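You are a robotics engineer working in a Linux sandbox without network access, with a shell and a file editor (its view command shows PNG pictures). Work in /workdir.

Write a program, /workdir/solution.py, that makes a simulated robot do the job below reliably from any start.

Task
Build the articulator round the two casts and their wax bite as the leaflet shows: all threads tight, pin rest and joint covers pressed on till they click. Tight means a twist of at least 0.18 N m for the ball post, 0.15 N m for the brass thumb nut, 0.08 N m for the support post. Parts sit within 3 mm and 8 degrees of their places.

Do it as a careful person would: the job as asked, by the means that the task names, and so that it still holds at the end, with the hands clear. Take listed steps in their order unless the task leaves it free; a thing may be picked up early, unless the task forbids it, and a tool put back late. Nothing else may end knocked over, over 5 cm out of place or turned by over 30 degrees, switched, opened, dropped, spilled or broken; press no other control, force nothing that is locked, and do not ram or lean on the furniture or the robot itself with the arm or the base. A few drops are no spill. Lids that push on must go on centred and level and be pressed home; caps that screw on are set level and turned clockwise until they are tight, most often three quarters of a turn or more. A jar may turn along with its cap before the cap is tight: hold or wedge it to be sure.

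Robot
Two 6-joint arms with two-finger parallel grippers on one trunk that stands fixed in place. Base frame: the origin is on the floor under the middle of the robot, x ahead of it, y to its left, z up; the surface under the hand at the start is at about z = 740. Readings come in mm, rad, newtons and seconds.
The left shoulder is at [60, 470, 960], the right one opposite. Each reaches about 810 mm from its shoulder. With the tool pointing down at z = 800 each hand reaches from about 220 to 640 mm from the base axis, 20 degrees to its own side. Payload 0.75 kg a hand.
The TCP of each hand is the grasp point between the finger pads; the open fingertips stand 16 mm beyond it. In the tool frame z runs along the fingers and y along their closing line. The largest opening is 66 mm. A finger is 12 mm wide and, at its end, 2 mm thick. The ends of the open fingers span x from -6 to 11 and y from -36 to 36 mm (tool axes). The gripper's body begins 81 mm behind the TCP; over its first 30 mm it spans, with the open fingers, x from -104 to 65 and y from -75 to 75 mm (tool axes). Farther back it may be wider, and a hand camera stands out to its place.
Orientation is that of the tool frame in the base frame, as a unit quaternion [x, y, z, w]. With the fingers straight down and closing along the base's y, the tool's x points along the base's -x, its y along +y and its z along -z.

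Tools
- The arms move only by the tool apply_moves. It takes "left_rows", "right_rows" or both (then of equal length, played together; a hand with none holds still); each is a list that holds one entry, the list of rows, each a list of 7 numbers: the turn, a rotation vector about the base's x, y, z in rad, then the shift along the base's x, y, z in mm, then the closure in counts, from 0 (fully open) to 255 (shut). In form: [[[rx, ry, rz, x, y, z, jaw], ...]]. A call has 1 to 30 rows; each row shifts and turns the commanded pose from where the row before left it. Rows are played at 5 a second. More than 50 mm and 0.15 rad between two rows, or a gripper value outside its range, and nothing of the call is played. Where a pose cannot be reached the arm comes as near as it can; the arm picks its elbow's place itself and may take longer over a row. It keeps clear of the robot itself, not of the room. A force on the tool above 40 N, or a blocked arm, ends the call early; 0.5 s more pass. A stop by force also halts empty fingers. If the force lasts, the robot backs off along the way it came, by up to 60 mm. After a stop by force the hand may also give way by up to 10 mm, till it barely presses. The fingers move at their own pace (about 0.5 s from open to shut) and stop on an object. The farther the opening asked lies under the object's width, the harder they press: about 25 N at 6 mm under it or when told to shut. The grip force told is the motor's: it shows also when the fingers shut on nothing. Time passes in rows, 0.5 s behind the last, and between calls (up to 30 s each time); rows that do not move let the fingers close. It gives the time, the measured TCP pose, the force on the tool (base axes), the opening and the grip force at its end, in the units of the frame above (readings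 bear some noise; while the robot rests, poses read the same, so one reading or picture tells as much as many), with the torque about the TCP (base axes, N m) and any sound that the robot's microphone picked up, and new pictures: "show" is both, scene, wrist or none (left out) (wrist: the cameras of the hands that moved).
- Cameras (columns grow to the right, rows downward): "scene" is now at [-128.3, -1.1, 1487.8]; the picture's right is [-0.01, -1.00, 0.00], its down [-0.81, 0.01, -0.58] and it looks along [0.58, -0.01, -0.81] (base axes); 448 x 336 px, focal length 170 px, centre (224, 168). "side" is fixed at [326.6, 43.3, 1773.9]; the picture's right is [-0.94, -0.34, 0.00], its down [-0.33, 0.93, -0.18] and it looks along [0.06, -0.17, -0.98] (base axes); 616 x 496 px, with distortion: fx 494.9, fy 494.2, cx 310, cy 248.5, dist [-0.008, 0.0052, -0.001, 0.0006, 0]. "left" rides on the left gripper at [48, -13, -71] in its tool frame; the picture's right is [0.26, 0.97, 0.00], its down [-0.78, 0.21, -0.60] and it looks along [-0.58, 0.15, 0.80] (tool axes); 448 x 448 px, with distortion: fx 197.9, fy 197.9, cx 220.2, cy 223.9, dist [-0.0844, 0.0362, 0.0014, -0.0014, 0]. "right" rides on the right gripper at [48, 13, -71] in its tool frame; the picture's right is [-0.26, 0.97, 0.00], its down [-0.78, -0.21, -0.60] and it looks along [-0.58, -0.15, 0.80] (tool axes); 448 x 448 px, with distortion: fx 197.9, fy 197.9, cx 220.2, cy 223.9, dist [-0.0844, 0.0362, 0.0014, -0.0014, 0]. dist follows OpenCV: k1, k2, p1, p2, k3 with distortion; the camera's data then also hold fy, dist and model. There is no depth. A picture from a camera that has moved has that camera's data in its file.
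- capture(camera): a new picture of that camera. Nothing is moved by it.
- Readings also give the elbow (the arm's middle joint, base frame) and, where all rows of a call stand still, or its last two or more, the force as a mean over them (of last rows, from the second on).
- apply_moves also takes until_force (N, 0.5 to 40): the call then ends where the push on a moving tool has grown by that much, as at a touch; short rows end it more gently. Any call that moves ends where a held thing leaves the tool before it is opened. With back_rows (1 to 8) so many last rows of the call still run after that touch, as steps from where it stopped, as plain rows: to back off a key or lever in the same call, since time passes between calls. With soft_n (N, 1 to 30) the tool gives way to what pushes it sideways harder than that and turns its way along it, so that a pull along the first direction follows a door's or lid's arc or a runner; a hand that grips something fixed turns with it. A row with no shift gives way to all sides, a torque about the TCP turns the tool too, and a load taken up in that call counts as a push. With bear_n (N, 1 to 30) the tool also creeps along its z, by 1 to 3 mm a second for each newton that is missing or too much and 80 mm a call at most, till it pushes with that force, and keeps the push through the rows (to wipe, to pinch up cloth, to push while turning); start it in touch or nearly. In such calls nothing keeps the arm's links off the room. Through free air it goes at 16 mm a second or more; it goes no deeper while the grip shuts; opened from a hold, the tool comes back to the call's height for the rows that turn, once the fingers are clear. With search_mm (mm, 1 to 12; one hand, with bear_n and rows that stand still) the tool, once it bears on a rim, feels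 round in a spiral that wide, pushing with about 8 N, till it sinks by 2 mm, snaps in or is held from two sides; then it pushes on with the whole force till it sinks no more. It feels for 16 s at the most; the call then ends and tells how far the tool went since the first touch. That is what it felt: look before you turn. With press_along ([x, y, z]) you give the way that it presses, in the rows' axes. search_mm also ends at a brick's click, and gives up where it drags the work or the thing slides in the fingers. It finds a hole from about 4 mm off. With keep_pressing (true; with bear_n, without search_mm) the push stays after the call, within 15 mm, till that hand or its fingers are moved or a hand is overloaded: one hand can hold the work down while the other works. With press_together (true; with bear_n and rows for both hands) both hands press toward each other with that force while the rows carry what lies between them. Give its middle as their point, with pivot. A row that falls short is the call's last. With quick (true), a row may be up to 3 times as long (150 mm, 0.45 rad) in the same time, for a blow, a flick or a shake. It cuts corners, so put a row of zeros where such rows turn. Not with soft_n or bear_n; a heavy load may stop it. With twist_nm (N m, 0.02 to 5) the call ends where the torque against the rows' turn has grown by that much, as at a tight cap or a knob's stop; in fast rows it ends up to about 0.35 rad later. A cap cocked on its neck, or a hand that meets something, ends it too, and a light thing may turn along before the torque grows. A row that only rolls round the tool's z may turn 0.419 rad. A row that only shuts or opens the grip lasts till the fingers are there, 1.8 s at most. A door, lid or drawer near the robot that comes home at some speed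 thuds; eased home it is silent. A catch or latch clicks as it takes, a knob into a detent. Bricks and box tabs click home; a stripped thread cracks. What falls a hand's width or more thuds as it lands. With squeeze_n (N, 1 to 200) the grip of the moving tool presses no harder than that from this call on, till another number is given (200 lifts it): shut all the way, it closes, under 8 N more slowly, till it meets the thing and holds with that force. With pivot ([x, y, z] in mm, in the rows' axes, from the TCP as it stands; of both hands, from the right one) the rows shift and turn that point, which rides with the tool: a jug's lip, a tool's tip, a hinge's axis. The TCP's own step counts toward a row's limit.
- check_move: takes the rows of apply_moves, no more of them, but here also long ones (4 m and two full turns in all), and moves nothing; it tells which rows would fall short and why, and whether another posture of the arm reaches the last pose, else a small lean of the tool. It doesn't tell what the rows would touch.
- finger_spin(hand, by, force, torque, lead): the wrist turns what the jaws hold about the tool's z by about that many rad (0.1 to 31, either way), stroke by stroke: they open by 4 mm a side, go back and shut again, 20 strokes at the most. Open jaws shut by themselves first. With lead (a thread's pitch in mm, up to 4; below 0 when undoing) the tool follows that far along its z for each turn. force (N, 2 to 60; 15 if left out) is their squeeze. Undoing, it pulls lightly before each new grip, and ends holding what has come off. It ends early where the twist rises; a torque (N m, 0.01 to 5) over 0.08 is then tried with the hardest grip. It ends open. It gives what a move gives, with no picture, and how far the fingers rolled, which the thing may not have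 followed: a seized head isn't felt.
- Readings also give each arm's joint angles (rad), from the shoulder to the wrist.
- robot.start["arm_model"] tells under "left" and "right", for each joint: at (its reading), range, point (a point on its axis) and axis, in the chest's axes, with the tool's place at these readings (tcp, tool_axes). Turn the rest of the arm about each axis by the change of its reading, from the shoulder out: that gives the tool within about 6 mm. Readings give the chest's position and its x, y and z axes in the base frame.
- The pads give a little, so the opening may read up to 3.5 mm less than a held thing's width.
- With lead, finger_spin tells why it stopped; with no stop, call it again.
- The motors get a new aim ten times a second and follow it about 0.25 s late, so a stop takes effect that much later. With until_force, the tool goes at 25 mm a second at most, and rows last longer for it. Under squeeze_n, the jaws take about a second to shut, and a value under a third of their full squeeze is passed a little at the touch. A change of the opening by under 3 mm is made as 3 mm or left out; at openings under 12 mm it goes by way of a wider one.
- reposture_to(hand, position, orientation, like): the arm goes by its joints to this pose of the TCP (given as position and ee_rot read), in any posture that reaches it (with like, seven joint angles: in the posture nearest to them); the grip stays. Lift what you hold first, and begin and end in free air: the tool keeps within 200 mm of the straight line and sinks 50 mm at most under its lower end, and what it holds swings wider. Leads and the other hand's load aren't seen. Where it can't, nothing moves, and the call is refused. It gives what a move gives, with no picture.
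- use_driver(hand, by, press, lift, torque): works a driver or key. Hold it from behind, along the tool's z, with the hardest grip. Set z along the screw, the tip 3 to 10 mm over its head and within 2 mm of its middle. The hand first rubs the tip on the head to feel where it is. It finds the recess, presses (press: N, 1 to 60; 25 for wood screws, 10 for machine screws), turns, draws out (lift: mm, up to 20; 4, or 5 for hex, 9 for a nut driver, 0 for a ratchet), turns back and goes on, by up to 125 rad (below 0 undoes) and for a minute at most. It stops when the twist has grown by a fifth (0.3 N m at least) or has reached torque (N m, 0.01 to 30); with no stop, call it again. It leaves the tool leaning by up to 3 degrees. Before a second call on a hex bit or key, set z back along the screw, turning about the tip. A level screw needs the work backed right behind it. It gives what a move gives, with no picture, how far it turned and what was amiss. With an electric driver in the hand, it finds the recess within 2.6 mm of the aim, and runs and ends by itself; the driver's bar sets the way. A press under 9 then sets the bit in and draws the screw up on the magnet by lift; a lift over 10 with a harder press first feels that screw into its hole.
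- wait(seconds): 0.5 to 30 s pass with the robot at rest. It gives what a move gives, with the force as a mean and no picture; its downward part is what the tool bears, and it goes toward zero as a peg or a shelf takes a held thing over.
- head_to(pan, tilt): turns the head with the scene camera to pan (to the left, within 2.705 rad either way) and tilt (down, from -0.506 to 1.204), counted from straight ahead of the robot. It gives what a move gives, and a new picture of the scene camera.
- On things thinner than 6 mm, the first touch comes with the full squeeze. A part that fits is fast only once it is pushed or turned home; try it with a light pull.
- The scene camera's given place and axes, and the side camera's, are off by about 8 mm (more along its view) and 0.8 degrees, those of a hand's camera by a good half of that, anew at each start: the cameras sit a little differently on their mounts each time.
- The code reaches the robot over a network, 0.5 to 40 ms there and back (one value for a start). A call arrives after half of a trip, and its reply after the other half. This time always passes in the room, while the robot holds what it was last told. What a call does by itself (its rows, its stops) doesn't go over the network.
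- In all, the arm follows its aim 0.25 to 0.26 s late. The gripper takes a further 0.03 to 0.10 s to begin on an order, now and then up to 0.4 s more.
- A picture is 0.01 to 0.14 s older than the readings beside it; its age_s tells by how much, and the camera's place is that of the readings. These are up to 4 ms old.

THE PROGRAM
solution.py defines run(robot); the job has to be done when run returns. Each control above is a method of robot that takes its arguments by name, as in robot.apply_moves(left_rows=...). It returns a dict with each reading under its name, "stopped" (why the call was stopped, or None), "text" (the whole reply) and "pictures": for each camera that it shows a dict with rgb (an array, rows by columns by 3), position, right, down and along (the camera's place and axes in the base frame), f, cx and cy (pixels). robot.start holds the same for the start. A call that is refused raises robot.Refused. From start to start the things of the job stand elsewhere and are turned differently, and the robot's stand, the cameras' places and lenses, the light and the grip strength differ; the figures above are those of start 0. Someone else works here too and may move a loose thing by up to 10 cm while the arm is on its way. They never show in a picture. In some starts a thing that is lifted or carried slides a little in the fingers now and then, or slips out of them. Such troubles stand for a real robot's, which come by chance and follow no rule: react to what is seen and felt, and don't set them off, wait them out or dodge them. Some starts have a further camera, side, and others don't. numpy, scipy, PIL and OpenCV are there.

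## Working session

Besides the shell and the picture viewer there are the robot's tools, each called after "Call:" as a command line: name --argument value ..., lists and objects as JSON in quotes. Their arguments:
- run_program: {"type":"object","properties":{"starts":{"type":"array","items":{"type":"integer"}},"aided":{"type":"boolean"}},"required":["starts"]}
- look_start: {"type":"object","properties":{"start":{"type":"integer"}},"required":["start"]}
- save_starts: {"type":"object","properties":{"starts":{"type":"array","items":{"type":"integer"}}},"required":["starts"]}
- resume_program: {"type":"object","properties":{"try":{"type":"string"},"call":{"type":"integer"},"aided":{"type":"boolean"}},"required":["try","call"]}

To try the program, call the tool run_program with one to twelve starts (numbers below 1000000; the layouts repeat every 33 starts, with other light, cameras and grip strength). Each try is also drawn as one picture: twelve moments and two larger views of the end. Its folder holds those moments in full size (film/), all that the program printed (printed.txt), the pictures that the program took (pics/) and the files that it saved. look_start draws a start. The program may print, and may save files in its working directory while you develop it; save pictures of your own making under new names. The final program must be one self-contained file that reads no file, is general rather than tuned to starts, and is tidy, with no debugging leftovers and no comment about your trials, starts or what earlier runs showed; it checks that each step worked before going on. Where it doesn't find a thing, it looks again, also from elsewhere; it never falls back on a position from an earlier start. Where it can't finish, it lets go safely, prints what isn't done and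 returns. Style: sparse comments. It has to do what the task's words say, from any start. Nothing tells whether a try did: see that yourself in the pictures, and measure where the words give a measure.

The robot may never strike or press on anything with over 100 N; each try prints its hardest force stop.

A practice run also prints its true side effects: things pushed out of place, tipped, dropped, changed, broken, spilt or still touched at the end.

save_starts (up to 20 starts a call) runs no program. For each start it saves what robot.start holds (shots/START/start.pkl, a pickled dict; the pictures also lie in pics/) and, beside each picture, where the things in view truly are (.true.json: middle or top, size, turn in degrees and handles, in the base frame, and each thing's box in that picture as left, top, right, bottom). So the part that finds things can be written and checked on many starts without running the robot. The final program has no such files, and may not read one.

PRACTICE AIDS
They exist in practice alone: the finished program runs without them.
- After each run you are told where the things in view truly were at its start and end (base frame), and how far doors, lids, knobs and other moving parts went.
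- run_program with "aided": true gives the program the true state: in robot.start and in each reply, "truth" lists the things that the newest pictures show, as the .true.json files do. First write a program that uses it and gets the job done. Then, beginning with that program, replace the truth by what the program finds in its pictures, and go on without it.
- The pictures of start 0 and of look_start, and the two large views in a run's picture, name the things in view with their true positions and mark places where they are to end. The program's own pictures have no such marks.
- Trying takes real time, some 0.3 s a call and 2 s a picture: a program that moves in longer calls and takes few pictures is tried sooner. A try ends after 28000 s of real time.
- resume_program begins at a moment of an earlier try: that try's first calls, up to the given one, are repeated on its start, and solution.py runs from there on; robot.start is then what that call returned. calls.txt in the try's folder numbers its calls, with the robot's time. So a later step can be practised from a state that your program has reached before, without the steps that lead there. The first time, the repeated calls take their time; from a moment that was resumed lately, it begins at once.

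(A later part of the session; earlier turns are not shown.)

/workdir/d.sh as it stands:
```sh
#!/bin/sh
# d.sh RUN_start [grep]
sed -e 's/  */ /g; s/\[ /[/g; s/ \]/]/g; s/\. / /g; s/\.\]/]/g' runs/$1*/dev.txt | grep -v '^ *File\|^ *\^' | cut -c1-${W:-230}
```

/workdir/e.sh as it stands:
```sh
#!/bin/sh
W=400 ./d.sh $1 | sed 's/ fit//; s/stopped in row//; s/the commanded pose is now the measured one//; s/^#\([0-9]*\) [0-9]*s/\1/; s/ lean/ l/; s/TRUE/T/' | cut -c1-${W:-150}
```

```bash
cd /workdir; cat src/j_handling.py src/k_job.py
```

```text
# ---------------------------------------------------------------- picking up and putting down

SURVEY = [('right', 360, -480, 0, 0), ('right', 520, -450, 0, 0), ('right', 570, -400, 0, 25), ('right', 490, -190, 0, 20),
          ('right', 400, -150, 0, 0), ('left', 390, 110, 0, 0), ('left', 500, 150, 0, 15)]
MORE_VIEWS = [('right', x, y, yaw, 10) for yaw in (-50, 50) for x, y in ((330, -400), (500, -540), (530, -330), (420, -160))]
MORE_VIEWS += [('left', x, y, -45, 20) for x, y in ((330, 0), (480, 40), (500, 260), (350, 260))]
WAX_SQUEEZE = 4


class Handling(Rig):
    def note(self, *a):
        pass

    def give_way(self, arm):
        """Parks the other arm before this one sets to work."""
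        for other in self.arms.values():
            if other is not arm and other.held is None and way_length(other.pose, PARKED[other.side]) > 40:
                other.jaw = 0
                self.travel(other, PARKED[other.side], look=False)

    def complete(self):
        kinds = [body.kind for body in self.belief.bodies if not body.lost]
        return all(kinds.count(kind) == count for kind, (count, *_) in SIGNS.items())

    def look_from(self, side, x, y, yaw, lean):
        arm = self.arms[side]
        self.give_way(arm)
        arm.jaw = 0
        self.search(self.travel(arm, pose(downward(yaw * DEG, lean * DEG), (x, y, TABLE + 210))))

    def survey(self):
        for side in ('right', 'left'):
            arm = self.arms[side]
            arm.mount = fit_mount(arm.mount, [(Picture(self.reply['pictures'][side]), arm.width)])
        self.search(self.look(self.arms['right']))
        for view in SURVEY:
            self.look_from(*view)
        for view in MORE_VIEWS:
            if not self.complete():
                self.look_from(*view)
        self.bench = cv2.morphologyEx(np.uint8(self.bench), cv2.MORPH_CLOSE, np.ones((13, 13)), borderValue=0) > 0
        if not self.complete():
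            raise Trouble('some parts were not found')
        self.belief.fixtures = [HOLDERS[body.kind].cloud + (*body.pose[:2, 3], TABLE)
                                for body in self.belief.bodies if body.kind in HOLDERS]

    def locate(self, body):
        """Looks round until a lost part is found again, beginning near its last place."""
        near = sorted(SURVEY + MORE_VIEWS, key=lambda view: np.linalg.norm(body.pose[:2, 3] - view[1:3]))
        for view in near:
            if body.lost and self.arms[view[0]].held is None:
                self.look_from(*view)
        if body.lost:
            raise Trouble(f'the {body.kind} was not found again')

    def pick(self, body, choose, lift=30):
        """Takes hold of a part by the plan that `choose` makes for it as it then stands."""
        for _ in range(5):
            self.locate(body)
            plan, planned = choose(), body.pose
            if plan is None:
                return None
            arm = plan.arm
            self.give_way(arm)
            arm.jaw = jaw_for(min(plan.handle.width + 16, OPEN))
            view = self.travel(arm, self.raised(arm, shift(z=40) @ planned @ plan.grip, 0))
            self.search(view)
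            if body.kind in BOSSES and not body.lost:
                view.spin(body)
            self.note('hover', arm, body)
            if body.lost or way_length(planned, body.pose) > 40 or np.linalg.norm(between(planned, body.pose)[:3]) > 8:
                continue
            if self.grasp(plan, body):
                if lift:
                    self.belief.loosen(body, spread(0.1, 0.1, 0.3, 0.3))
                    view = self.go(arm, shift(z=lift) @ arm.pose, pace=8, last=2, look=True)
                    if body.kind in BOSSES:
                        view.spin(body, 0.3)
                    self.note('lifted', arm, body)
                return plan
        raise Trouble(f'the {body.kind} could not be gripped')

    def grasp(self, plan, body):
        arm = plan.arm
        self.go(arm, shift(z=min(body.shape.height - plan.handle.tips + 5, 20)) @ body.pose @ plan.grip, look=True)
        for tolerance in (0.7, 0.9, 1.2, 1.6, 2.2):
            if body.lost:
                break
            self.go(arm, body.pose @ plan.grip, pace=6, look=True)
            miss = between(arm.pose, body.pose @ plan.grip)
            self.note('aim', arm, body, miss)
            if not body.lost and np.linalg.norm(miss[:3] * (1, 1, 0.6)) < tolerance * (1 if body.kind in SCREWED else 1.6):
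                self.set_jaws(arm, 0, look=True, squeeze_n=WAX_SQUEEZE if body.kind == 'wax' else 200)
                self.belief.loosen(body, spread(0.7, 0.05, 0.15, 1.5))
                self.look(arm)
                self.note('shut', arm, body)
                if abs(arm.width + 1.5 - plan.handle.width) < 4.5:
                    self.belief.hand_over(body, arm, spread(0.05, 0.05, 0.1, 0.1))
                    arm.held = body
                    return True
                self.set_jaws(arm, min(plan.handle.width + 16, OPEN))
                break
        self.go(arm, shift(z=40) @ arm.pose, last=4, look=True)
        return False

    def tool_for(self, body, goal, height=0.0):
        return shift(z=height) @ goal @ inv(body.local)

    def release(self, arm, onto, rise=45):
        """Opens the hand, rises and looks at what it has left there."""
        body, arm.held = arm.held, None
        self.belief.hand_over(body, onto, spread(0.6, 1.0, 1.0, 1.5))
        if onto is Bench:
            level = pose(rot(Z * yaw_of(body.pose)), [*body.pose[:2, 3], TABLE])
            self.belief.expect(body, Bench, level, spread(9, 0.1, 0.1, 9))
        self.set_jaws(arm, min(arm.width + 12, OPEN))
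        return self.go(arm, self.raised(arm, shift(z=rise) @ arm.pose, 0), last=4, look=True)

    def put_down(self, arm, goal):
        body = arm.held
        self.travel(arm, self.tool_for(body, goal, 14))
        self.go(arm, self.tool_for(body, goal, 4), pace=5, last=1)
        self.go(arm, self.tool_for(body, goal, -3), pace=2, last=2, free=False)
        self.note('down', arm, body)
        self.release(arm, Bench)
        self.note('left', arm, body)

    def tow(self, arm, way):
        """Slides the held part over the bench through these poses."""
        body, path = arm.held, []
        for A, B in zip(way, way[1:]):
            path += self.straight(arm, self.tool_for(body, A), self.tool_for(body, B), 7, 7)
        self.belief.loosen(body, spread(1, 0.5, 0.5, 1.5))
        self.follow(arm, path, look=True, free=False)
        self.note('tow', arm, body)
        self.release(arm, Bench)

    def staging(self, body, seat, keep_clear=np.zeros((0, 2)), also=()):
        """A plan that takes a part to a free spot, from which the right arm can bring it to its seat."""
        planner, later, right = Planner(self.belief, body), Planner(self.belief, body, also=also), self.arms['right']
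        picks = {arm: planner.picks(arm, body.pose) for arm in self.arms.values()}
        found = []
        for cost, spot in planner.free_spots(self.bench, keep_clear):
            if len(found) >= 8:
                break
            if np.linalg.norm((spot[:3, 3] - SHOULDER['right'])[:2]) > (560 if body.kind in SCREWED else 640):
                continue
            plans = [plan for arm in picks if (plan := planner.plan(arm, picks[arm], spot))]
            onward = plans and later.plan(right, later.picks(right, spot, body.kind in SCREWED), seat)
            if onward:
                plan = min(plans, key=itemgetter(0))
                found.append(plan._replace(cost=cost + plan.cost + 2 * onward.cost, way=[spot @ plan.spin]))
        return min(found, key=itemgetter(0), default=None)

    def stage(self, body, *arguments):
        """Takes a part to a free spot. Tells whether it could."""
        plan = self.pick(body, lambda: self.staging(body, *arguments))
        if plan:
            self.put_down(plan.arm, plan.way[-1])
        return bool(plan)


# ---------------------------------------------------------------- the job

# In the leaflet's order: the part, what guides it, its place on the base and its way down once it has entered.
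Step = namedtuple('Step', 'kind on seat entry')
STEPS = [Step(kind, on, shift(x, y, z), entry) for kind, on, x, y, z, entry in [
    ('rest', 'base', 0, NOSE_Y, 14.6, 8.5),
    ('pillar', 'base', -ROD_X, ROD_Y, 14.6, 93.5), ('pillar', 'base', ROD_X, ROD_Y, 14.6, 93.5),
    ('bar', 'base', 0, ROD_Y, 84.6, 23.5),
    ('ball', 'base', -ROD_X, ROD_Y, 97, 11), ('ball', 'base', ROD_X, ROD_Y, 97, 11),
    ('green', 'base', 0, 0, 15, 5), ('plaster', 'green', 0, 0, 25, 5), ('lower', 'plaster', 0, 0, 42, 5),
    ('wax', 'lower', 0, -1.2, 61.5, 5), ('upper', 'lower', 0, 0, 69, 5), ('plaster', 'upper', 0, 0, 93, 5),
    ('red', 'plaster', 0, 0, 110, 5), ('arm', 'base', 0, 0, 120, 22),
    ('nut', 'red', 0, 0, 130, 12), ('support', 'arm', 0, ROD_Y, 130, 9), ('pin', 'arm', 0, NOSE_Y, 31, 110),
    ('cover', 'arm', -ROD_X, ROD_Y, 130, 6), ('cover', 'arm', ROD_X, ROD_Y, 130, 6)]]
TWISTS = {'ball': 0.18, 'nut': 0.15, 'support': 0.08}
PITCH, ROLL_STIFFNESS, ROLL_FRICTION = 1.25, 12.5, 0.045
CAPS = ('rest', 'cover')
PROUD = {'rest': 1.8, 'cover': 1.8, 'ball': 4.5, 'nut': 4.5, 'support': 4.5}
LEVERS = {'bar': 55, 'arm': 70, 'wax': 25, 'upper': 25, 'green': 12, 'plaster': 12, 'lower': 12, 'red': 12}
BASE_HULL = Solid('blue', mirrored([(24, -85), (72, 49), (72, 81)]), -999, 999)
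FINGERTIPS = np.array([3.7, 0, 16])
THREAD_REACH, NOSE_REACH = 565, 680


def seat_of(body):
    return next(step.seat for step in STEPS if step.kind == body.kind)


def reaches(T):
    """For a base at pose T: from the right shoulder to the farthest thread, and from the left one to the nose."""
    threads = carry(T, [(-ROD_X, ROD_Y, 0), (ROD_X, ROD_Y, 0), (0, 0, 0)]) - SHOULDER['right']
    return np.hypot(*threads.T[:2]).max(), np.hypot(*(carry(T, (0, NOSE_Y, 0)) - SHOULDER['left'])[:2])


def trailer_way(start, first, length, last, axle=shift(y=57)):
    """Poses of a part that is swung by its nose, drawn straight and swung again, none of which twists the grip."""
    way = [start]
    for swing, draw in ((first, 0), (0, length), (last, 0)):
        count = int(np.ceil(abs(swing) / 0.2 + draw / 40))
        for _ in range(count):
            way.append(way[-1] @ axle @ turn(Z, swing / count) @ shift(y=-draw / count) @ inv(axle))
    return way


class Job(Handling):
    def __init__(self, robot):
        super().__init__(robot)
        self.seated = {}

    @property
    def base(self):
        return next(body for body in self.belief.bodies if body.kind == 'base')

    def loose(self, kind=None):
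        return [body for body in self.belief.bodies if body not in (self.base, *self.seated) and kind in (None, body.kind)]

    @staticmethod
    def base_gap(way, points):
        """How near each point comes to the base on its way, with more room asked round its rods at the end."""
        gaps = [(carry(inv(T), points) @ BASE_HULL.normals.T - BASE_HULL.offsets).max(1) for T in way[1:]]
        rods = carry(way[-1], [(-ROD_X, ROD_Y, 0), (ROD_X, ROD_Y, 0)])
        return np.min(gaps + [np.linalg.norm((points - rod)[:, :2], axis=1) - 40 for rod in rods], 0)

    def on_bench(self, points):
        cells = np.rint((points[:, :2] - BENCH[0]) / 10).astype(int).clip(0, np.array(self.bench.shape) - 1)
        return self.bench[cells[:, 0], cells[:, 1]].all()

    def in_the_way(self, way):
        return [body for body in self.loose() if self.base_gap(way, carry(body.pose, body.shape.cloud[::9])).min() < 14]

    def walled_in(self, frame, T):
        """The parts that would be hard to grip once the frame stands at pose T."""
        def cost(body, also):
            picks = Planner(self.belief, body, also=also, skip=self.belief.bodies).picks(self.arms['right'], body.pose, body.kind in SCREWED)
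            return min((pick[0] for pick in picks), default=99)

        near = [body for body in self.loose() if np.linalg.norm((body.pose - T)[:2, 3]) < 240 and body.kind != 'arm']
        return [body for body in near if cost(body, frame) > cost(body, []) + 3.5]

    def base_way(self):
        """The way for the base to a place in reach of both arms, that disturbs the fewest parts."""
        found = []
        for first, length, last in product(range(-20, 21, 10), range(0, 241, 20), range(-40, 11, 10)):
            way = trailer_way(self.base.pose, first * DEG, length, last * DEG)
            threads, nose = reaches(way[-1])
            if threads < THREAD_REACH - 12 and nose < NOSE_REACH - 20 and self.on_bench(carry(way[-1], BASE_HULL.corners)):
                blocking = sum(1 if body.kind == 'ball' else 2 for body in self.in_the_way(way))
                found.append((blocking + max(nose - 590, 0) / 50 + length / 300 + (abs(first) + abs(last)) / 80, way))
        if not found:
            raise Trouble('no place for the base')
        return min(found, key=itemgetter(0))[1]

    def place_base(self):
        """Draws the base by its pin rest to where the right arm can stand upright over every thread."""
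        base, rest, right = self.base, next(iter(self.seated)), self.arms['right']
        grid = np.pad(BENCH_GRID.reshape(-1, 2), ((0, 0), (0, 1)))
        while (np.array(reaches(base.pose)) > (THREAD_REACH, NOSE_REACH)).any():
            way = self.base_way()
            self.note('base goal', None, None, way[-1][:2, 3], yaw_of(way[-1]) / DEG, [b.kind for b in self.in_the_way(way)])
            frame = [carry(way[-1] @ step.seat, SHAPES[step.kind].cloud) for step in STEPS[:6]]
            frame.append(carry(way[-1], base.shape.cloud))
            for _ in range(10):
                blocking = self.in_the_way(way) or self.walled_in(frame, way[-1])
                if not blocking:
                    break
                keep_clear = grid[self.base_gap(way, grid) < 14, :2]
                if not self.stage(blocking[0], way[-1] @ seat_of(blocking[0]), keep_clear, frame):
                    self.make_room(blocking[0], keep_clear, frame)

            def choose():
                planner = Planner(self.belief, rest)
                return planner.plan(right, planner.picks(right, rest.pose), way[-1] @ rest.local)

            if self.pick(rest, choose, lift=0) is None:
                raise Trouble('the base is out of reach')
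            self.belief.hand_over(rest, base, spread())
            self.belief.hand_over(base, right, spread())
            right.held = base
            self.tow(right, [base.pose] + way[1:])

    def towing(self, body, seat):
        """A plan that draws the upper arm by its boss to where the right hand can take it by its middle."""
        boss, middle, right = Planner(self.belief, body, ARM_BOSS), Planner(self.belief, body), self.arms['right']
        picks = {arm: boss.picks(arm, body.pose) for arm in self.arms.values()}
        others, found = cKDTree(middle.points[:, :2]), []
        for first, length, last in product(range(-30, 61, 15), range(0, 211, 30), range(0, 61, 20)):
            way = trailer_way(body.pose, first * DEG, length, last * DEG)
            swept = np.vstack([carry(T, body.shape.cloud[::11]) for T in way[-1:] + way[1:]])
            if others.query(swept[:, :2])[0].min() > 14 and self.on_bench(carry(way[-1], body.shape.corners)):
                if onward := middle.plan(right, middle.picks(right, way[-1]), seat):
                    found.append((onward.cost + length / 150 + (abs(first) + last) / 60, way))
        for _, way in sorted(found, key=itemgetter(0)):
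            if plans := [plan for arm in picks if (plan := boss.plan(arm, picks[arm], way[-1]))]:
                return min(plans, key=itemgetter(0))._replace(way=way)
        return None

    def draw_near(self, body, seat):
        plan = self.pick(body, lambda: self.towing(body, seat), lift=0)
        if plan:
            self.tow(plan.arm, [body.pose] + plan.way[1:])
        return bool(plan)

    def make_room(self, body, keep_clear=np.zeros((0, 2)), also=()):
        """Takes away the nearest neighbour of a part that the fingers can't get at."""
        middle = body.pose[:3, 3]
        around = np.vstack([keep_clear, circle(60, *middle[:2]), circle(35, *middle[:2])])
        for other in sorted(self.loose(), key=lambda other: np.linalg.norm(other.pose[:3, 3] - middle))[1:4]:
            if other.kind not in HOLDERS and self.stage(other, self.base.pose @ seat_of(other), around, also):
                return
        raise Trouble(f'the {body.kind} cannot be got at')

    def fetch(self, step):
        """Takes the part for a step in hand, by way of a free spot where no grip suits both ends."""
        body = min(self.loose(step.kind), key=lambda body: np.linalg.norm(body.pose[:3, 3] - SHOULDER['right']))

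        def choose():
            planner, upright = Planner(self.belief, body), step.kind in SCREWED
            plans = [planner.plan(arm, planner.picks(arm, body.pose, upright), self.base.pose @ step.seat, step.entry + 20)
                     for arm in self.arms.values()]
            return min(filter(None, plans), key=itemgetter(0), default=None)

        for _ in range(5):
            if plan := self.pick(body, choose, lift=60 if step.kind == 'pin' else 45):
                return plan
            seat = self.base.pose @ step.seat
            if not (step.kind == 'arm' and self.draw_near(body, seat) or self.stage(body, seat)):
                self.make_room(body)
        raise Trouble(f'the {step.kind} is out of reach')

    def goal(self, step, spin):
        """Where the part belongs, going by where the part that guides it has come to sit."""
        if step.on == 'base':
            return self.base.pose @ step.seat @ spin
        guide = [body for body in self.seated if body.kind == step.on][-1]
        return guide.pose @ inv(self.seated[guide]) @ step.seat @ spin

    def offset(self, body, goal):
        """How far the part is off its goal: sideways at its worst point, and upward."""
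        miss = between(goal, body.pose)
        return np.linalg.norm(miss[:2]) + abs(miss[5]) * LEVERS.get(body.kind, 0), miss[2]

    def insert(self, arm, step, spin):
        """Lets the held part down onto its seat in short steps. Where it catches, it is lifted and aimed anew."""
        body, ledge, proud = arm.held, step.entry, PROUD.get(step.kind, 0)

        def go(height, **options):
            self.go(arm, self.tool_for(body, self.goal(step, spin), height), **options)
            self.note('over' if options.get('look') else 'in', arm, body, *self.offset(body, self.goal(step, spin)), float(height))
            return self.offset(body, self.goal(step, spin))

        self.travel(arm, self.tool_for(body, self.goal(step, spin), ledge + 18))
        for _ in range(12):
            free = ledge > step.entry - 4
            for tolerance in (0.5, 0.6, 0.7, 0.85, 1.0, 1.3)[:None if free else 2]:
                aside, height = go(ledge + 5, pace=5, look=True, free=free)
                if aside < tolerance:
                    break
            for depth in (ledge - 3.5, ledge - 7, *np.arange(ledge - 13, -9, -8)):
                depth = max(depth, proud - 3.5)
                _, height = go(depth, pace=1.5 if depth > ledge - 14 else 3, last=1.5, free=False)
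                if height < proud + 1.8:
                    return
                if height > depth + 3.4:
                    break
            ledge = step.entry if height > step.entry - 4 else height
            self.belief.loosen(body, spread(0.3, 0.3, 1, 1))
            self.belief.loosen(self.base, spread(0.3, 0, 0, 0.2))
            go(ledge + 9 if ledge == step.entry else ledge + 4, pace=5, last=2, free=False)
        raise Trouble(f'the {step.kind} would not go on')

    def over(self, arm, body, height):
        """The upright tool pose, turned as the hand now is, with the fingertips this high on the part's axis."""
        R = downward(yaw_of(arm.pose @ turn(Y, np.pi)))
        return pose(R, carry(body.pose, (0, 0, height)) - R @ FINGERTIPS)

    def twist(self, arm):
        """The clockwise torque on the tool, from the reading and from the wrist's lag, less the wrist's friction."""
        told = self.reply[arm.side + '_ft_torque'][2]
        if arm.command is not None:
            told = (told + ROLL_STIFFNESS * wrap((joints_for(arm.side, arm.command) - arm.q)[5])) / 2
        return told - ROLL_FRICTION

    def stroke(self, arm, body):
        """Turns the part clockwise as far as the wrist goes, bearing lightly on it. Tells whether it came to a stop."""
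        centre = body.pose[:3, 3]
        start = shift(*-centre) @ arm.pose
        angles = np.arange(0.13, 2.7 - arm.q[5], 0.13)
        for some in np.array_split(angles, len(angles) // 22 + 1):
            path = [arm.joints_at(shift(*centre - Z * PITCH * a / (2 * np.pi)) @ turn(Z, -a) @ start) for a in some]
            self.sync(arm)
            ended = self.play(arm, arm.rows_for(path, arm.jaw, 4) + self.still(arm, 2), twist_nm=0.08)
            self.note('stroke', arm, body, arm.q[5], self.twist(arm))
            if not ended or self.twist(arm) > 0.1:
                return True
        return False

    def roll(self, arm, angle, pace, look=False):
        """Turns the wrist alone."""
        self.sync(arm)
        count = int(abs(angle) / pace) + 1
        arm.command = arm.command @ turn(Z, angle)
        self.play(arm, [[*map(float, arm.command[:3, 2] * angle / count), 0, 0, 0, arm.jaw]] * count + self.still(arm, 2), look)

    def regrip(self, arm, body, angle):
        """Lets go of a screwed part and takes it anew with the wrist at this angle."""
        handle = HANDLES[body.kind]
        self.set_jaws(arm, handle.width + 22)
        self.belief.loosen(self.base, spread(1.5, 0, 0, 1.5))
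        self.belief.loosen(body, spread(0, 0.7))
        self.roll(arm, angle - arm.q[5], 0.4, look=True)
        self.look(arm)
        for tolerance in (1.0, 1.3, 1.6):
            self.go(arm, self.over(arm, body, handle.tips), pace=5, look=True)
            if np.linalg.norm(between(arm.pose, self.over(arm, body, handle.tips))[:3]) < tolerance:
                break
        self.set_jaws(arm, 0)
        self.note('regrip', arm, body)

    def tighten(self, arm, needed):
        """Winds the wrist up against the part in small steps. Tells whether the twist passed what is needed."""
        self.push(arm, arm.q, 5, rows=2)
        twists = [0]
        while len(twists) < 10 and np.mean(twists[-2:]) < 1.2 * needed + 0.025:
            self.roll(arm, 0.012 + 0.002 * len(twists), 0.1)
            twists.append(self.twist(arm))
        self.note('tighten', arm, None, np.array(twists) * 100)
        return np.sort(twists)[-2:].mean() > needed + 0.02

    def screw(self, arm, step, spin):
        body, arm.held = arm.held, None
        self.belief.hand_over(body, self.base, spread(0.3, 1, 0.5, 0))
        self.belief.expect(body, self.base, inv(self.base.pose) @ shift(z=4) @ self.goal(step, spin), spread(0.3, 1, 0.3, 90))
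        for _ in range(12):
            stopped = self.stroke(arm, body)
            self.regrip(arm, body, 0 if stopped else -2.7)
            if stopped and self.tighten(arm, TWISTS[step.kind]):
                arm.held = body
                return
        raise Trouble(f'the {step.kind} would not come tight')

    def press_home(self, arm, body):
        """Presses on a cap with shut fingertips, harder and harder, till it clicks."""
        top = body.shape.height
        self.set_jaws(arm, 0)
        for height in (12, 4):
            self.go(arm, self.over(arm, body, top + height), look=True)
        self.go(arm, self.over(arm, body, top - 4), pace=1.5, last=1.5, free=False)
        for force in (6, 12, 17, 22, 26, 29):
            if 'heard' in self.reply['text'] or self.reply['stopped']:
                break
            self.push(arm, arm.q, force)
            self.note('push', arm, body, force, between(self.over(arm, body, top), arm.pose)[:3])
        clicked = 'heard' in self.reply['text']
        self.push(arm, arm.q, 0, rows=3)
        self.belief.loosen(body, spread(0, 2))
        self.go(arm, shift(z=25) @ arm.pose, last=4)
        self.set_jaws(arm, 45, look=True)
        self.look(arm)
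        return clicked

    def fit(self, step):
        plan = self.fetch(step)
        arm, body = plan.arm, plan.arm.held
        self.insert(arm, step, plan.spin)
        if step.kind in TWISTS:
            self.screw(arm, step, plan.spin)
        self.release(arm, self.base)
        if step.kind in CAPS:
            self.press_home(arm, body)
        self.note('SEATED', arm, body, *self.offset(body, self.goal(step, plan.spin)))
        self.seated[body] = step.seat @ plan.spin
        self.belief.expect(body, self.base, self.seated[body], spread(0.6, 3, 0.3, 2))
```

```bash
cd /workdir; cat dev.py; cat refine.py; cat t9.py
```

```text
import glob,pickle,json,time,sys,os
from vu import crop,sheet
for _f in sorted(glob.glob('/workdir/src/[a-z]_*.py')): exec(compile(open(_f).read(),_f,'exec'))
np.set_printoptions(precision=2,suppress=True,linewidth=200)
KIND={'articulator base':'base','pillar':'pillar','cross bar':'bar','green mounting plate':'green','plaster block':'plaster','lower cast':'lower','wax bite':'wax','upper cast':'upper','red mounting plate':'red','upper arm':'arm','guide pin':'pin','ball post':'ball','pin rest':'rest'}
def truth_pose(x):
    k=KIND[x['name']];s=SHAPES[k];R=rot(Z*x['yaw']*DEG);m=(s.low+s.high)/2;m[2]=0
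    return k,pose(R,np.r_[x['centre'][:2],x['foot_top_z'][0]]-R@m)
def truths(s):
    t={}
    for c in ('side','scene','left','right'):
        f=f'/workdir/shots/{s%33}/pics/000_{c}.true.json'
        if os.path.exists(f):
            for x in json.load(open(f))['things']:
                if x['name'] in KIND: t[(x['name'],tuple(x['centre']))]=x
    return [truth_pose(x) for x in t.values()]
def replies(d):
    log=pickle.load(open(d+'/log.pkl','rb'));nums=sorted({int(os.path.basename(f)[:3]) for f in glob.glob(d+'/pics/*.png')})
    k=0
    for n,kw,o in log:
        if o['pictures']:
            for h,p in o['pictures'].items(): p['rgb']=cv2.imread(f'{d}/pics/{nums[k]:03d}_{h}.png')[:,:,::-1]
            k+=1
    return log
def overlay(pic,E,s=2,box=(0,0,448,448),g=.8):
    a=crop(pic.rgb.astype(np.uint8),*box,s,g,0)
    for i in range(len(E.owner)):
        p=(E.pixel[i]-box[:2]+.5)*s;ok=E.found[i] and abs(E.offset[i])<1
        col=((0,255,0) if E.known[i] else (255,255,0)) if ok else ((0,0,255) if E.found[i] else (255,0,255))
        cv2.circle(a,tuple((p*16).astype(int)),16 if s>=2 else 8,col,-1,cv2.LINE_AA,4)
    return a[::-1,::-1].copy()
def show(view,**kw):
    E=view.edges([b for b in view.belief.bodies]);E.measure(2.);return overlay(view.picture,E,**kw)
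S7=[0,4,5,7,9,11,14,16,20,23,27,30]

exec(open('/workdir/devtail.py').read().split('class Logged')[0].split('def truth_pose')[0])
_t=open('/workdir/devtail.py').read();exec(_t[_t.index('def freeze'):_t.index('def checkpoint')])
class Run:
    def __init__(s,run):
        s.d=d=sorted(glob.glob(f'/workdir/runs/{run}*'))[0] if not os.path.isdir(f'/workdir/runs/{run}') else f'/workdir/runs/{run}'
        s.L=pickle.load(open(d+'/looks.pkl','rb'));s.log=pickle.load(open(d+'/log.pkl','rb'))
        fs=sorted(glob.glob(d+'/pics/*.png'));s.first=min(l[0] for l in s.L);n0=s.L[-1][0]
        pics=[(i,h) for i,(n,kw,o) in enumerate(s.log) if i for h in sorted(o['pictures'])]
        s.file=dict(zip(pics,fs[-len(pics):]));s.off=s.L[-1][0]-max(i for i,h in pics)
        if s.L[0][0]==0: s.off=0;s.file[0,'right']=d+'/pics/000_right.png'
    def view(s,n,track=False):
        n_,side,st,pd=[l for l in s.L if l[0]==n][-1]
        class R: start=s.log[0][2]
        R.start={**R.start};j=Job(R);st=dict(st);st['P']=st['P'].astype(float);thaw(j,st)
        rgb=cv2.imread(s.file[n-s.off,side])[:,:,::-1]
        pic=Picture(dict(rgb=rgb,f=pd['focal'][0],fy=pd['focal'][1],cx=pd['centre'][0],cy=pd['centre'][1],dist=pd['dist']))
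        v=View(j.belief,j.arms[side],pic);v.job=j
        if track:v.track()
        return v
    def truth(s,n,kind):
        return [x for x in s.log[n-s.off][2].get('truth',[]) if KIND.get(x['name'],x['name'])==kind]
np.set_printoptions(precision=2,suppress=True,linewidth=200)
def commands(r,side='right'):
    T=None;out={}
    for i,(n,kw,o) in enumerate(r.log):
        if n=='reposture_to' and kw['hand']==side: T=pose(Rotation.from_quat(kw['orientation']).as_matrix(),kw['position'])
        elif n=='apply_moves' and side+'_rows' in kw and T is not None:
            for row in kw[side+'_rows'][0]: T=moved(T,np.r_[row[3:6],row[:3]])
        if o.get('stopped') or n=='finger_spin': T=None
        for l in r.L:
            if l[0]==i+r.off and l[2]: T=l[2]['arms'][side=='right']['command']
        if T is not None and 'time' in o: out[i+r.off]=(joints_for(side,T),Arm(side,o).q,o)
    return out
# dev only: fits shape parameters to the pictures of earlier tries
from dev import *
from scipy.optimize import least_squares
def gather(runs,kind,far=200,most=60,where=None):
    out=[]
    for run in runs:
        r=Run(run)
        for n,side,st,_ in r.L:
            if st is None or (n-r.off,side) not in r.file or not any(b['kind']==kind for b in st['bodies']): continue
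            out.append((r,n))
    rng=np.random.default_rng(0);rng.shuffle(out);views=[]
    for r,n in out:
        v=r.view(n)
        near=[b for b in v.belief.bodies if b.kind==kind and not b.lost and v.in_sight(b) and np.linalg.norm(carry(b.pose,(0,0,b.shape.height/2))-v.camera[:3,3])<far and (where is None or where(b))]
        if not near: continue
        v.track()
        views+=[(v,b) for b in near if b.fit and b.fit>.5]
        if len(views)>=most:break
    return views
def refine(views,make,p0,sig=.5,rounds=3,free=spread(1,.25,.25,1)):
    names=list(p0);p=np.array([p0[k] for k in names],float);start=p.copy();sig=np.array([sig.get(k,.5) if isinstance(sig,dict) else sig for k in names])
    mk=lambda p:make(**dict(zip(names,p)))
    steps=[np.zeros(6) for _ in views];poses=[b.pose for v,b in views]
    for it in range(rounds):
        S=mk(p);dS=[mk(p+1e-3*e) for e in np.eye(len(p))];A=np.diag(sig**-2.);b_=-(p-start)/sig**2;back=[];tot=[];sw=[]
        for (v,body),T0,step in zip(views,poses,steps):
            sc=v.scene();k=v.belief.bodies.index(body);W=moved(T0,step);T=inv(v.camera)@W;sc[k]=(S,T)
            E=Edges(v.picture,sc,[k])
            if len(E.owner)<15: back.append(None);continue
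            E.measure(3. if it==0 else 2.)
            def pts(Sh):
                a,b,n1,n2=Sh.edges[E.edge].transpose(1,0,2);l=a+(b-a)*E.share[:,None]
                return carry(T,l+rounding(inv(T)[:3,3]-l,unit(b-a),n1,n2)*Sh.fillet)
            P=pts(S);g=E.plane/P[:,2:];miss=-(g*P).sum(1)
            Jp=np.array([((pts(d)-P)*g).sum(1)/1e-3 for d in dS]).T
            gw=g@v.camera[:3,:3].T;Jx=np.c_[gw,np.cross(carry(v.camera,P)-W[:3,3],gw),np.ones(len(P))]
            w=E.found*E.strength*np.where(E.known,1,.3)/.3**2/(1+E.found.sum()/80)/(1+(miss/(1.5 if it==0 else .6))**2)
            s=np.r_[free if body.parent is Bench else spread(1,1,1.5,1),.15]
            D=np.linalg.inv(Jx.T@(Jx*w[:,None])+np.diag(s**-2.));C=Jx.T@(Jp*w[:,None]);e=Jx.T@(w*miss)-np.r_[step,0]/s**2
            A+=Jp.T@(Jp*w[:,None])-C.T@D@C;b_+=Jp.T@(w*miss)-C.T@D@e;back.append((D,C,e));tot.append((E.found&(abs(miss)<.5)).mean())
        d=np.linalg.solve(A,b_);p+=d
        for st,x in zip(steps,back):
            if x: u=x[0]@(x[2]-x[1]@d);st+=u[:6];sw.append(u[6])
    print(len(tot),'views good %.2f swell %.2f'%(np.mean(tot),np.mean(sw)),{k:(round(float(x),2),round(float(e),2)) for k,x,e in zip(names,p,np.sqrt(np.diag(np.linalg.inv(A))))})
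    return dict(zip(names,p))
def base(bw=144,bd=30.8,by=65,z0=3.1,DECK=14.5,nx=8.3,nr=14.2,ny=-70.5,w=34,ky=-12.8,NOSE_Y=-62.7,sr=4.9,sz=22.5,ROD_X=55.3,ROD_Y=65,rr=3.8,rz=108,fillet=.3,kw=24.2,kd=10.4,kz=5,key_y=0):
    a = np.linspace(0, 1.4, 6);nose = np.c_[nx + nr * np.sin(a), ny - nr * np.cos(a)]
    rod = [(rr, DECK), (rr, rz-3), (rr-.8, rz)]
    return Shape(Solid('blue', rectangle(bw,bd, 0, by), z0, DECK),Solid('blue', mirrored([*nose, (w,ky), (w, 55)]), z0, DECK),
                 Solid('blue', rectangle(20, 140), 0, 3.1, edges=''), Solid('mirror',rectangle(kw,kd,0,key_y),DECK,DECK+3,edges=''),Solid('mirror',rectangle(kw,kd,0,key_y),DECK+3,DECK+kz,rectangle(kw-2,kd-2,0,key_y)),
                 turned('mirror', [(sr, DECK), (sr, sz)], 0, NOSE_Y, 't'),*[turned('steel', rod, x, ROD_Y, 'ts') for x in (-ROD_X, ROD_X)],fillet=fillet)
import inspect
def defaults(f): return {k:v.default for k,v in inspect.signature(f).parameters.items()}
def rest(r=17,h=16,fillet=.8): return Shape(turned('orange',[(r,0),(r,h)]),fillet=fillet)
from refine import *
R=['011','012','013']
refine(gather(R,'base',most=45,where=lambda b:b.parent is Bench),base,defaults(base),sig=dict(bw=.01,by=.01),rounds=4)
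refine(gather(['011','013'],'rest'),rest,defaults(rest),rounds=4)
```

View /workdir/start0/pics/000_scene.png

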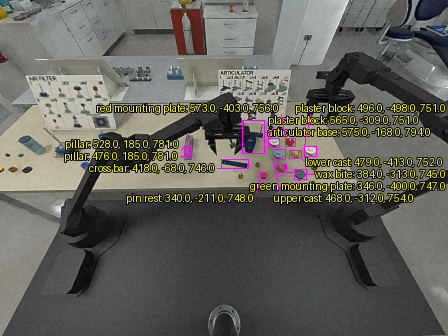

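```bash
cd /workdir; ./e.sh 021 | wc -l; W=140 ./e.sh 021 | awk 'NR<=150' | grep -v "regrip\|STOP" | cut -c1-135 | head -110
```

```text
168
470 hover arm 0.77 W[591.1 65.5 740] y-90.4 t0.1 T[586.4 63 740.5] y-90 t0 l w36.0 l18 F[-2 1 3]
472 aim arm 0.8 W[591.1 65.4 740] y-90.4 t0.1 T[586.4 63 740.5] y-90 t0 l w36.0 l18 F[-2 1 2] [1.2 0.1 1.4 -0 -0 0]
473 aim arm 0.82 W[591.1 65.4 740] y-90.4 t0.1 T[586.4 63 740.5] y-90 t0 l w36.0 l18 F[6 -6 -3] [0.9 -0.4 2.7 -0 0 0]
474 aim arm 0.81 W[591.1 65.4 740] y-90.4 t0.1 T[586.4 63 740.5] y-90 t0 l w36.0 l18 F[-3 3 -4] [-0.7 1.8 -1.2 0 0 -0]
475 aim arm 0.78 W[591.1 65.4 740] y-90.4 t0.1 T[586.4 63 740.5] y-90 t0 l w36.0 l18 F[10 -10 -4] [1.3 -1 3.9 0 -0 -0]
476 aim arm 0.84 W[591.1 65.4 740] y-90.4 t0.1 T[586.4 63 740.5] y-90 t0 l w36.0 l18 F[3 -4 -3] [-1.7 -1.2 -0.4 -0 0 0]
477 shut arm 0.81 W[592.2 66.3 740] y-91.2 t0.2 T[587.4 64 740.5] y-91 t0 l w19.0 l18 F[6 -6 0]
480 tow arm 0.81 W[395 31.7 742.3] y-49.3 t0.4 T[391.5 27.6 743.5] y-49 t0 l w19.0 l17 F[-4 10 -0]
486 hover arm 0.92 W[394.7 31.8 740.1] y-49.1 t0.2 T[391.5 27.6 740.5] y-49 t0 r w43.0 l18 F[2 2 3]
488 aim arm 0.97 W[394.8 31.8 740.1] y-49.1 t0.2 T[391.5 27.6 740.5] y-49 t0 r w43.0 l18 F[-4 -6 2] [-1 -0.7 -3 -0 0 0]
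489 aim arm 0.98 W[394.8 31.7 740.1] y-49.1 t0.2 T[391.5 27.6 740.5] y-49 t0 r w43.0 l18 F[2 3 2] [-0.3 0.1 1.3 0 -0 0]
490 shut arm 0.97 W[394.6 31.6 740.1] y-49.2 t0.2 T[391.5 27.6 740.5] y-49 t0 r w27.6 l18 F[0 -0 4]
491 lifted arm 0.97 W[392.6 29.6 778.2] y-49.4 t0.9 T[389.5 25.6 777.5] y-49 t1 r w27.6 l17 F[4 4 -6]
494 over arm 0.93 B[0.6 -0.2 147.3] y-0.1 t0.3 T[1.6 -0.1 144.5] y0 t1 r w27.6 l18 F[1 2 2] 0.69 27.25 27.0
495 over arm 0.93 B[0.8 0.4 144.3] y0.1 t0.1 T[1 0.7 141.5] y0 t1 r w27.6 l18 F[-3 -4 -2] 0.91 24.26 27.0
496 over arm 0.93 B[0.8 0.4 144.3] y0.1 t0.1 T[1 0.7 141.5] y0 t1 r w27.6 l18 F[-5 -7 -3] 0.95 24.35 27.0
497 over arm 0.93 B[0.9 0.4 144.6] y0.1 t0.2 T[1 0.7 141.5] y0 t1 r w27.6 l18 F[-6 -7 -4] 1.04 24.56 27.0
498 over arm 0.93 B[0.6 -0.3 148] y0.1 t0.3 T[0.9 -0.7 145.5] y0 t1 r w27.6 l17 F[0 2 -6] 0.83 28.0 27.0
499 in arm 0.93 B[0.1 -0.7 141] y-0.0 t0.5 T[0.9 -0.7 138.5] y0 t1 r w27.6 l17 F[2 3 1] 0.79 21.01 18.5
500 in arm 0.93 B[-0.5 -1 136.8] y-0.0 t0.4 T[-0.6 -0.6 134.5] y0 t1 r w27.6 l17 F[1 2 2] 1.19 16.79 15.0
501 in arm 0.93 B[-0.6 -0.7 130.4] y-0.0 t0.4 T[-0.6 -0.6 127.5] y0 t1 r w27.6 l17 F[2 2 2] 0.98 10.37 9.0
502 in arm 0.93 B[-1.1 -0.8 122.7] y0.0 t0.5 T[-0.6 -0.6 120.5] y0 t1 r w27.6 l17 F[2 2 3] 1.42 2.66 1.0
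503 in arm 0.93 B[-1.3 -0.1 122.1] y-0.1 t0.6 T[-1.2 0.1 120.5] y0 t0 r w27.6 l17 F[0 2 10] 1.39 2.09 -3.5
504 in arm 0.93 B[-0.9 0.2 126.8] y0.0 t0.2 T[-0.5 0.8 124.5] y0 t1 r w27.6 l18 F[-2 -1 -7] 0.97 6.76 6.09
505 over arm 0.93 B[-0.9 0.2 126.5] y-0.0 t1.0 T[-0.5 0.8 124.5] y0 t0 r w27.6 l18 F[8 9 -3] 1.03 6.53 7.09
506 over arm 0.95 B[-0.8 0.3 126.4] y-0.1 t0.5 T[-0.5 0.8 124.5] y0 t1 r w27.6 l18 F[7 8 -3] 1.03 6.4 7.09
507 in arm 0.95 B[-1.4 0.4 121.8] y-0.3 t0.4 T[-1.2 0.1 120.5] y0 t0 r w27.6 l19 F[2 4 7] 1.78 1.76 -1.41
509 SEATED arm 0.91 B[-1 1.4 122.8] y-0.2 t1.9 T[-0.5 0.8 120.5] y0 t0 r w39.6 l19 F[-1 0 -4] 1.92 2.75
CHECKPOINT step 14 call 509
511 hover nut 0.59 W[416.8 -497.2 740.1] y2.3 t0.0 r w45.6 l1 F[1 -0 3]
513 aim nut 0.64 W[416.8 -497.2 740.1] y1.3 t0.0 r w45.6 l0 F[0 1 3] [0.9 -0.1 0.2 0 -0 -0]
514 aim nut 0.66 W[416.8 -497.3 740.1] y1.1 t0.0 r w45.6 l0 F[-2 0 2] [1.4 -0.1 0.6 0 -0 -0]
515 aim nut 0.64 W[416.8 -497.3 740.1] y1.0 t0.0 r w45.6 l0 F[-3 1 2] [1.3 -0.1 0.7 -0 -0 -0]
516 aim nut 0.63 W[416.8 -497.3 740.1] y1.0 t0.0 r w45.6 l0 F[-0 0 1] [0.2 0.2 1 -0 0 0]
517 shut nut 0.57 W[417.1 -497.8 740.1] y1.2 t0.0 r w28.8 l0 F[1 0 2]
518 lifted nut 0.56 W[420.3 -498.3 786] y1.0 t0.4 r w28.8 l0 F[-2 -1 -6]
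520 over nut 0.86 B[0.1 2 147.1] y-167.5 t0.5 r w28.8 l1 F[1 0 2] 0.71 16.63 17.0
521 over nut 0.87 B[0.1 2 146.9] y-167.5 t0.5 r w28.8 l1 F[1 1 2] 0.71 16.44 17.0
522 over nut 0.85 B[0.1 2 146.4] y-168.0 t0.6 r w28.8 l1 F[1 -1 1] 0.69 15.85 17.0
523 in nut 0.85 B[-0.1 1.1 141.5] y-168.0 t0.5 r w28.8 l1 F[3 1 3] 0.3 11.02 8.5
524 in nut 0.85 B[-0.9 0.6 137.8] y-168.0 t0.5 r w28.8 l1 F[2 2 5] 1.03 7.31 5.0
525 in nut 0.85 B[-2.2 0.9 137.3] y-167.8 t0.8 r w28.8 l1 F[4 4 13] 2.05 6.78 1.0
526 in nut 0.85 B[0.3 0.6 141.1] y-168.0 t0.9 r w28.8 l1 F[-1 -1 -6] 0.91 10.59 10.78
527 over nut 0.7 B[0.5 0.8 141.7] y-167.6 t4.1 r w28.8 l1 F[7 8 -0] 0.89 11.25 11.78
528 over nut 0.73 B[-0.2 1 141.9] y-167.7 t0.5 r w28.8 l3 F[7 9 -1] 0.4 11.35 11.78
529 in nut 0.73 B[-1.5 1.4 137.3] y-167.9 t0.3 r w28.8 l3 F[1 2 8] 1.36 6.8 3.28
530 in nut 0.73 B[-0.2 0.4 140.7] y-168.1 t0.6 r w28.8 l3 F[1 0 -4] 0.98 10.16 10.8
531 over nut 0.72 B[0.9 0.4 142.5] y-167.8 t3.4 r w28.8 l3 F[-0 -1 -6] 1.39 11.98 11.8
532 over nut 0.69 B[-0.4 0.4 142.1] y-168.2 t1.0 r w28.8 l6 F[7 8 -1] 0.98 11.57 11.8
533 in nut 0.69 B[-2.3 -0.1 138.1] y-167.7 t0.8 r w28.8 l7 F[-2 -1 7] 2.59 7.57 3.3
534 in nut 0.69 B[0.1 0.1 140.7] y-167.8 t0.8 r w28.8 l6 F[1 1 -6] 1.28 10.13 11.57
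535 over nut 0.72 B[0.5 0.3 140.6] y-169.5 t1.4 r w28.8 l6 F[1 1 -7] 3.28 4.92 12.57
536 over nut 0.71 B[3.6 -1.9 147.4] y-166.3 t8.9 r w28.8 l14 F[5 5 -1] 0.67 11.7 12.57
537 in nut 0.71 B[2.1 -2.5 141.8] y-166.0 t9.5 r w28.8 l15 F[1 1 4] 0.95 6.12 4.07
538 stroke nut 0.71 B[2.7 -2.1 140.7] y-165.9 t9.3 r w28.3 l15 F[-8 -9 1] 2.43 0.01
543 stroke nut 0.71 B[2.6 -0.6 137.2] y-166.1 t1.9 r w28.6 l1 F[-0 -2 4] 0.03 0.06
544 stroke nut 0.71 B[2.6 -0.6 137.2] y-166.1 t1.9 r w28.6 l0 F[3 3 1] 2.62 0.05
551 stroke nut 0.84 B[1.8 -0.1 137.6] y-165.2 t1.6 r w28.3 l0 F[-3 -2 2] 0.03 0.03
552 stroke nut 0.84 B[1.8 -0.1 137.6] y-165.2 t1.6 r w28.3 l0 F[3 2 0] 2.61 0.07
559 stroke nut 0.79 B[1.7 0 136.3] y-165.2 t1.5 r w28.3 l0 F[-6 -4 0] 0.03 0.04
560 stroke nut 0.79 B[1.7 0 136.3] y-165.2 t1.5 r w28.3 l0 F[9 8 1] 2.63 0.01
566 stroke nut 0.73 B[1.6 0.1 135.2] y-165.1 t1.6 r w28.6 l0 F[-2 0 2] 0.03 0.03
567 stroke nut 0.73 B[1.6 0.1 135.2] y-165.1 t1.6 r w28.3 l0 F[3 3 -2] 2.64 -0.02
574 stroke nut 0.71 B[1.6 0.2 134.2] y-165.0 t1.6 r w28.6 l0 F[2 3 4] 0.02 0.02
575 stroke nut 0.71 B[1.6 0.2 134.2] y-165.0 t1.6 r w28.3 l0 F[9 8 1] 2.61 0.04
582 stroke nut 0.73 B[1.5 0.3 133.3] y-164.9 t1.6 r w28.3 l1 F[-0 0 5] 0.03 0.03
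583 stroke nut 0.73 B[1.5 0.3 133.3] y-164.9 t1.6 r w28.3 l0 F[7 6 2] 2.63 -0.02
589 stroke nut 0.81 B[1.5 0.4 132.3] y-164.9 t1.6 r w28.3 l0 F[-2 -1 4] 0.03 0.08
590 stroke nut 0.81 B[1.5 0.4 132.3] y-164.9 t1.6 r w28.3 l0 F[7 7 1] 2.62 0.05
597 stroke nut 0.79 B[1.4 0.4 131.1] y-164.7 t1.6 r w28.3 l0 F[3 3 3] -1.66 -0.15
612 tighten r w28.3 l0 F[2 2 9] [0 10.1 9.8 12.7 13.7 17.8 21.7 25.3]
614 SEATED nut 0.65 B[1.3 0.6 131.9] y-164.2 t1.8 r w40.3 l1 F[-1 0 -4] 0.16 0.25
CHECKPOINT step 15 call 614
615 hover support 0.74 W[580.8 -513.4 740] y-0.5 t0.1 r w34.3 l1 F[2 -0 3]
617 aim support 0.87 W[580.8 -513.3 740] y-1.1 t0.1 r w34.3 l0 F[-10 1 3] [-1.4 -0.5 -0.3 -0 0 -0]
618 aim support 0.84 W[580.8 -513.3 740] y-1.5 t0.1 r w34.3 l0 F[2 -1 1] [-1.5 -0.3 0.5 -0 0 -0]
619 aim support 0.73 W[580.8 -513.3 740] y-1.6 t0.1 r w34.3 l1 F[12 -1 -3] [3.1 -0.1 0.9 0 -0 -0]
620 aim support 0.78 W[580.8 -513.3 740] y-1.8 t0.1 r w34.3 l0 F[-10 0 3] [0.3 -0.3 -0.7 -0 -0 -0]
621 shut support 0.79 W[581.5 -512.9 740] y-1.8 t0.1 r w16.8 l0 F[-10 0 1]
622 lifted support 0.84 W[582.1 -512.6 784.3] y-2.2 t0.1 r w16.8 l0 F[2 -1 -4]
624 over support 0.89 B[0.7 66.1 147.3] y-179.5 t0.5 r w16.8 l1 F[1 2 3] 0.58 15.65 14.0
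625 over support 0.85 B[-0.4 66.4 145.8] y-180.0 t0.1 r w16.8 l0 F[0 2 2] 1.21 14.29 14.0
626 over support 0.87 B[1 65.9 144.9] y-179.5 t0.3 r w16.8 l1 F[0 1 2] 0.6 13.34 14.0
627 in support 0.87 B[0.5 64.8 137.7] y-179.2 t0.1 r w16.8 l0 F[1 -0 3] 0.8 6.19 5.5
628 stroke support 0.87 B[0.5 65.3 136.6] y-179.2 t0.2 r w16.8 l0 F[11 9 1] 1.2 0.0
629 stroke support 0.87 B[0.5 65.3 136.6] y-179.2 t0.2 r w16.8 l0 F[11 8 1] 2.63 -0.01
635 stroke support 0.9 B[0.7 65.3 134.9] y-179.0 t0.6 r w16.8 l0 F[-4 -3 2] 0.02 0.01
636 stroke support 0.9 B[0.7 65.3 134.9] y-179.0 t0.6 r w16.8 l0 F[6 4 0] 2.63 -0.04
641 stroke support 0.83 B[0.8 65.3 134.3] y-178.9 t0.7 r w17.0 l0 F[8 6 12] 0.02 -0.01
642 stroke support 0.83 B[0.8 65.3 134.3] y-178.9 t0.7 r w17.0 l0 F[4 4 0] 2.62 0.0
648 stroke support 0.83 B[0.9 65.3 133.4] y-179.1 t0.7 r w16.8 l0 F[-2 -1 3] 0.03 -0.0
649 stroke support 0.83 B[0.9 65.3 133.4] y-179.1 t0.7 r w16.8 l0 F[7 4 -2] 2.62 0.08
656 stroke support 0.84 B[1.1 65.3 132.5] y-179.5 t0.7 r w17.0 l0 F[1 2 -1] -2.55 -0.2
673 tighten r w17.0 l0 F[2 2 8] [0 8.9 8.2 8.9 5.6 14.2 7.1 6.6 7.5 11.2]
675 SEATED support 0.78 B[1.2 65.7 131.8] y-180.0 t0.6 r w29.0 l1 F[-2 -2 -5] 0.4 1.41
CHECKPOINT step 16 call 675
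678 hover pin 0.84 W[584.8 187.9 746.2] y3.5 t0.7 T[579 186 746.5] y-90 t2 l w31.9 l34 F[1 -0 3]
680 aim pin 0.76 W[584.8 187.9 746.2] y6.5 t0.7 T[579 186 746.5] y-90 t2 l w31.9 l34 F[2 -0 2] [-0.3 0 -0.6 -0 0 0]
681 shut pin 0.66 W[584.6 187.3 746.2] y7.2 t0.7 T[579 186 746.5] y-90 t2 l w14.6 l34 F[1 -2 3]
682 lifted pin 0.89 W[581 187.4 799.4] y7.4 t1.0 T[578 185 798.5] y-89 t3 l w14.6 l33 F[0 1 -5]
684 over pin 0.72 B[1.8 -63.8 146.5] y104.7 t0.9 T[0.8 -61 144.5] y6 t2 l w14.6 l32 F[7 -13 3] 1.54 113.23 115.0
685 over pin 0.73 B[1.2 -63.8 146.9] y105.1 t0.9 T[0.8 -61 144.5] y6 t2 l w14.6 l32 F[6 -13 2] 1.06 113.63 115.0
686 over pin 0.71 B[0.7 -63.6 147] y103.9 t1.0 T[0.2 -60.3 144.5] y6 t2 l w14.6 l32 F[4 -10 -1] 0.68 113.73 115.0
687 in pin 0.71 B[-0.1 -62.4 143.6] y104.5 t0.4 T[-1.2 -60.2 141.5] y6 t2 l w14.6 l33 F[4 -10 3] 0.75 110.31 106.5
688 in pin 0.71 B[-0.2 -62.2 153.1] y104.5 t0.6 T[-0.5 -59.5 150.5] y6 t2 l w14.6 l32 F[-6 11 -4] 0.94 119.9 119.0
689 over pin 0.74 B[0.2 -62.4 147.8] y104.4 t0.8 T[-0.5 -59.5 145.5] y6 t2 l w14.6 l32 F[1 2 1] 0.57 114.56 115.0
690 over pin 0.75 B[0.8 -63.1 146.9] y105.5 t0.8 T[0.2 -60.3 144.5] y6 t2 l w14.6 l32 F[-0 0 2] 0.41 113.69 115.0
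691 in pin 0.75 B[2.7 -64.2 138.7] y104.2 t0.7 T[1.5 -61.8 136.5] y5 t1 l w14.6 l32 F[1 -0 2] 2.64 105.42 106.5
692 in pin 0.75 B[0.6 -63.5 134] y104.6 t0.8 T[0.1 -61.7 131.5] y6 t1 l w14.6 l32 F[0 -4 2] 0.57 100.72 103.0
693 in pin 0.75 B[0.3 -63.4 130] y104.7 t0.9 T[0.1 -61.7 127.5] y6 t1 l w14.6 l32 F[2 -3 3] 0.44 96.79 97.0
```

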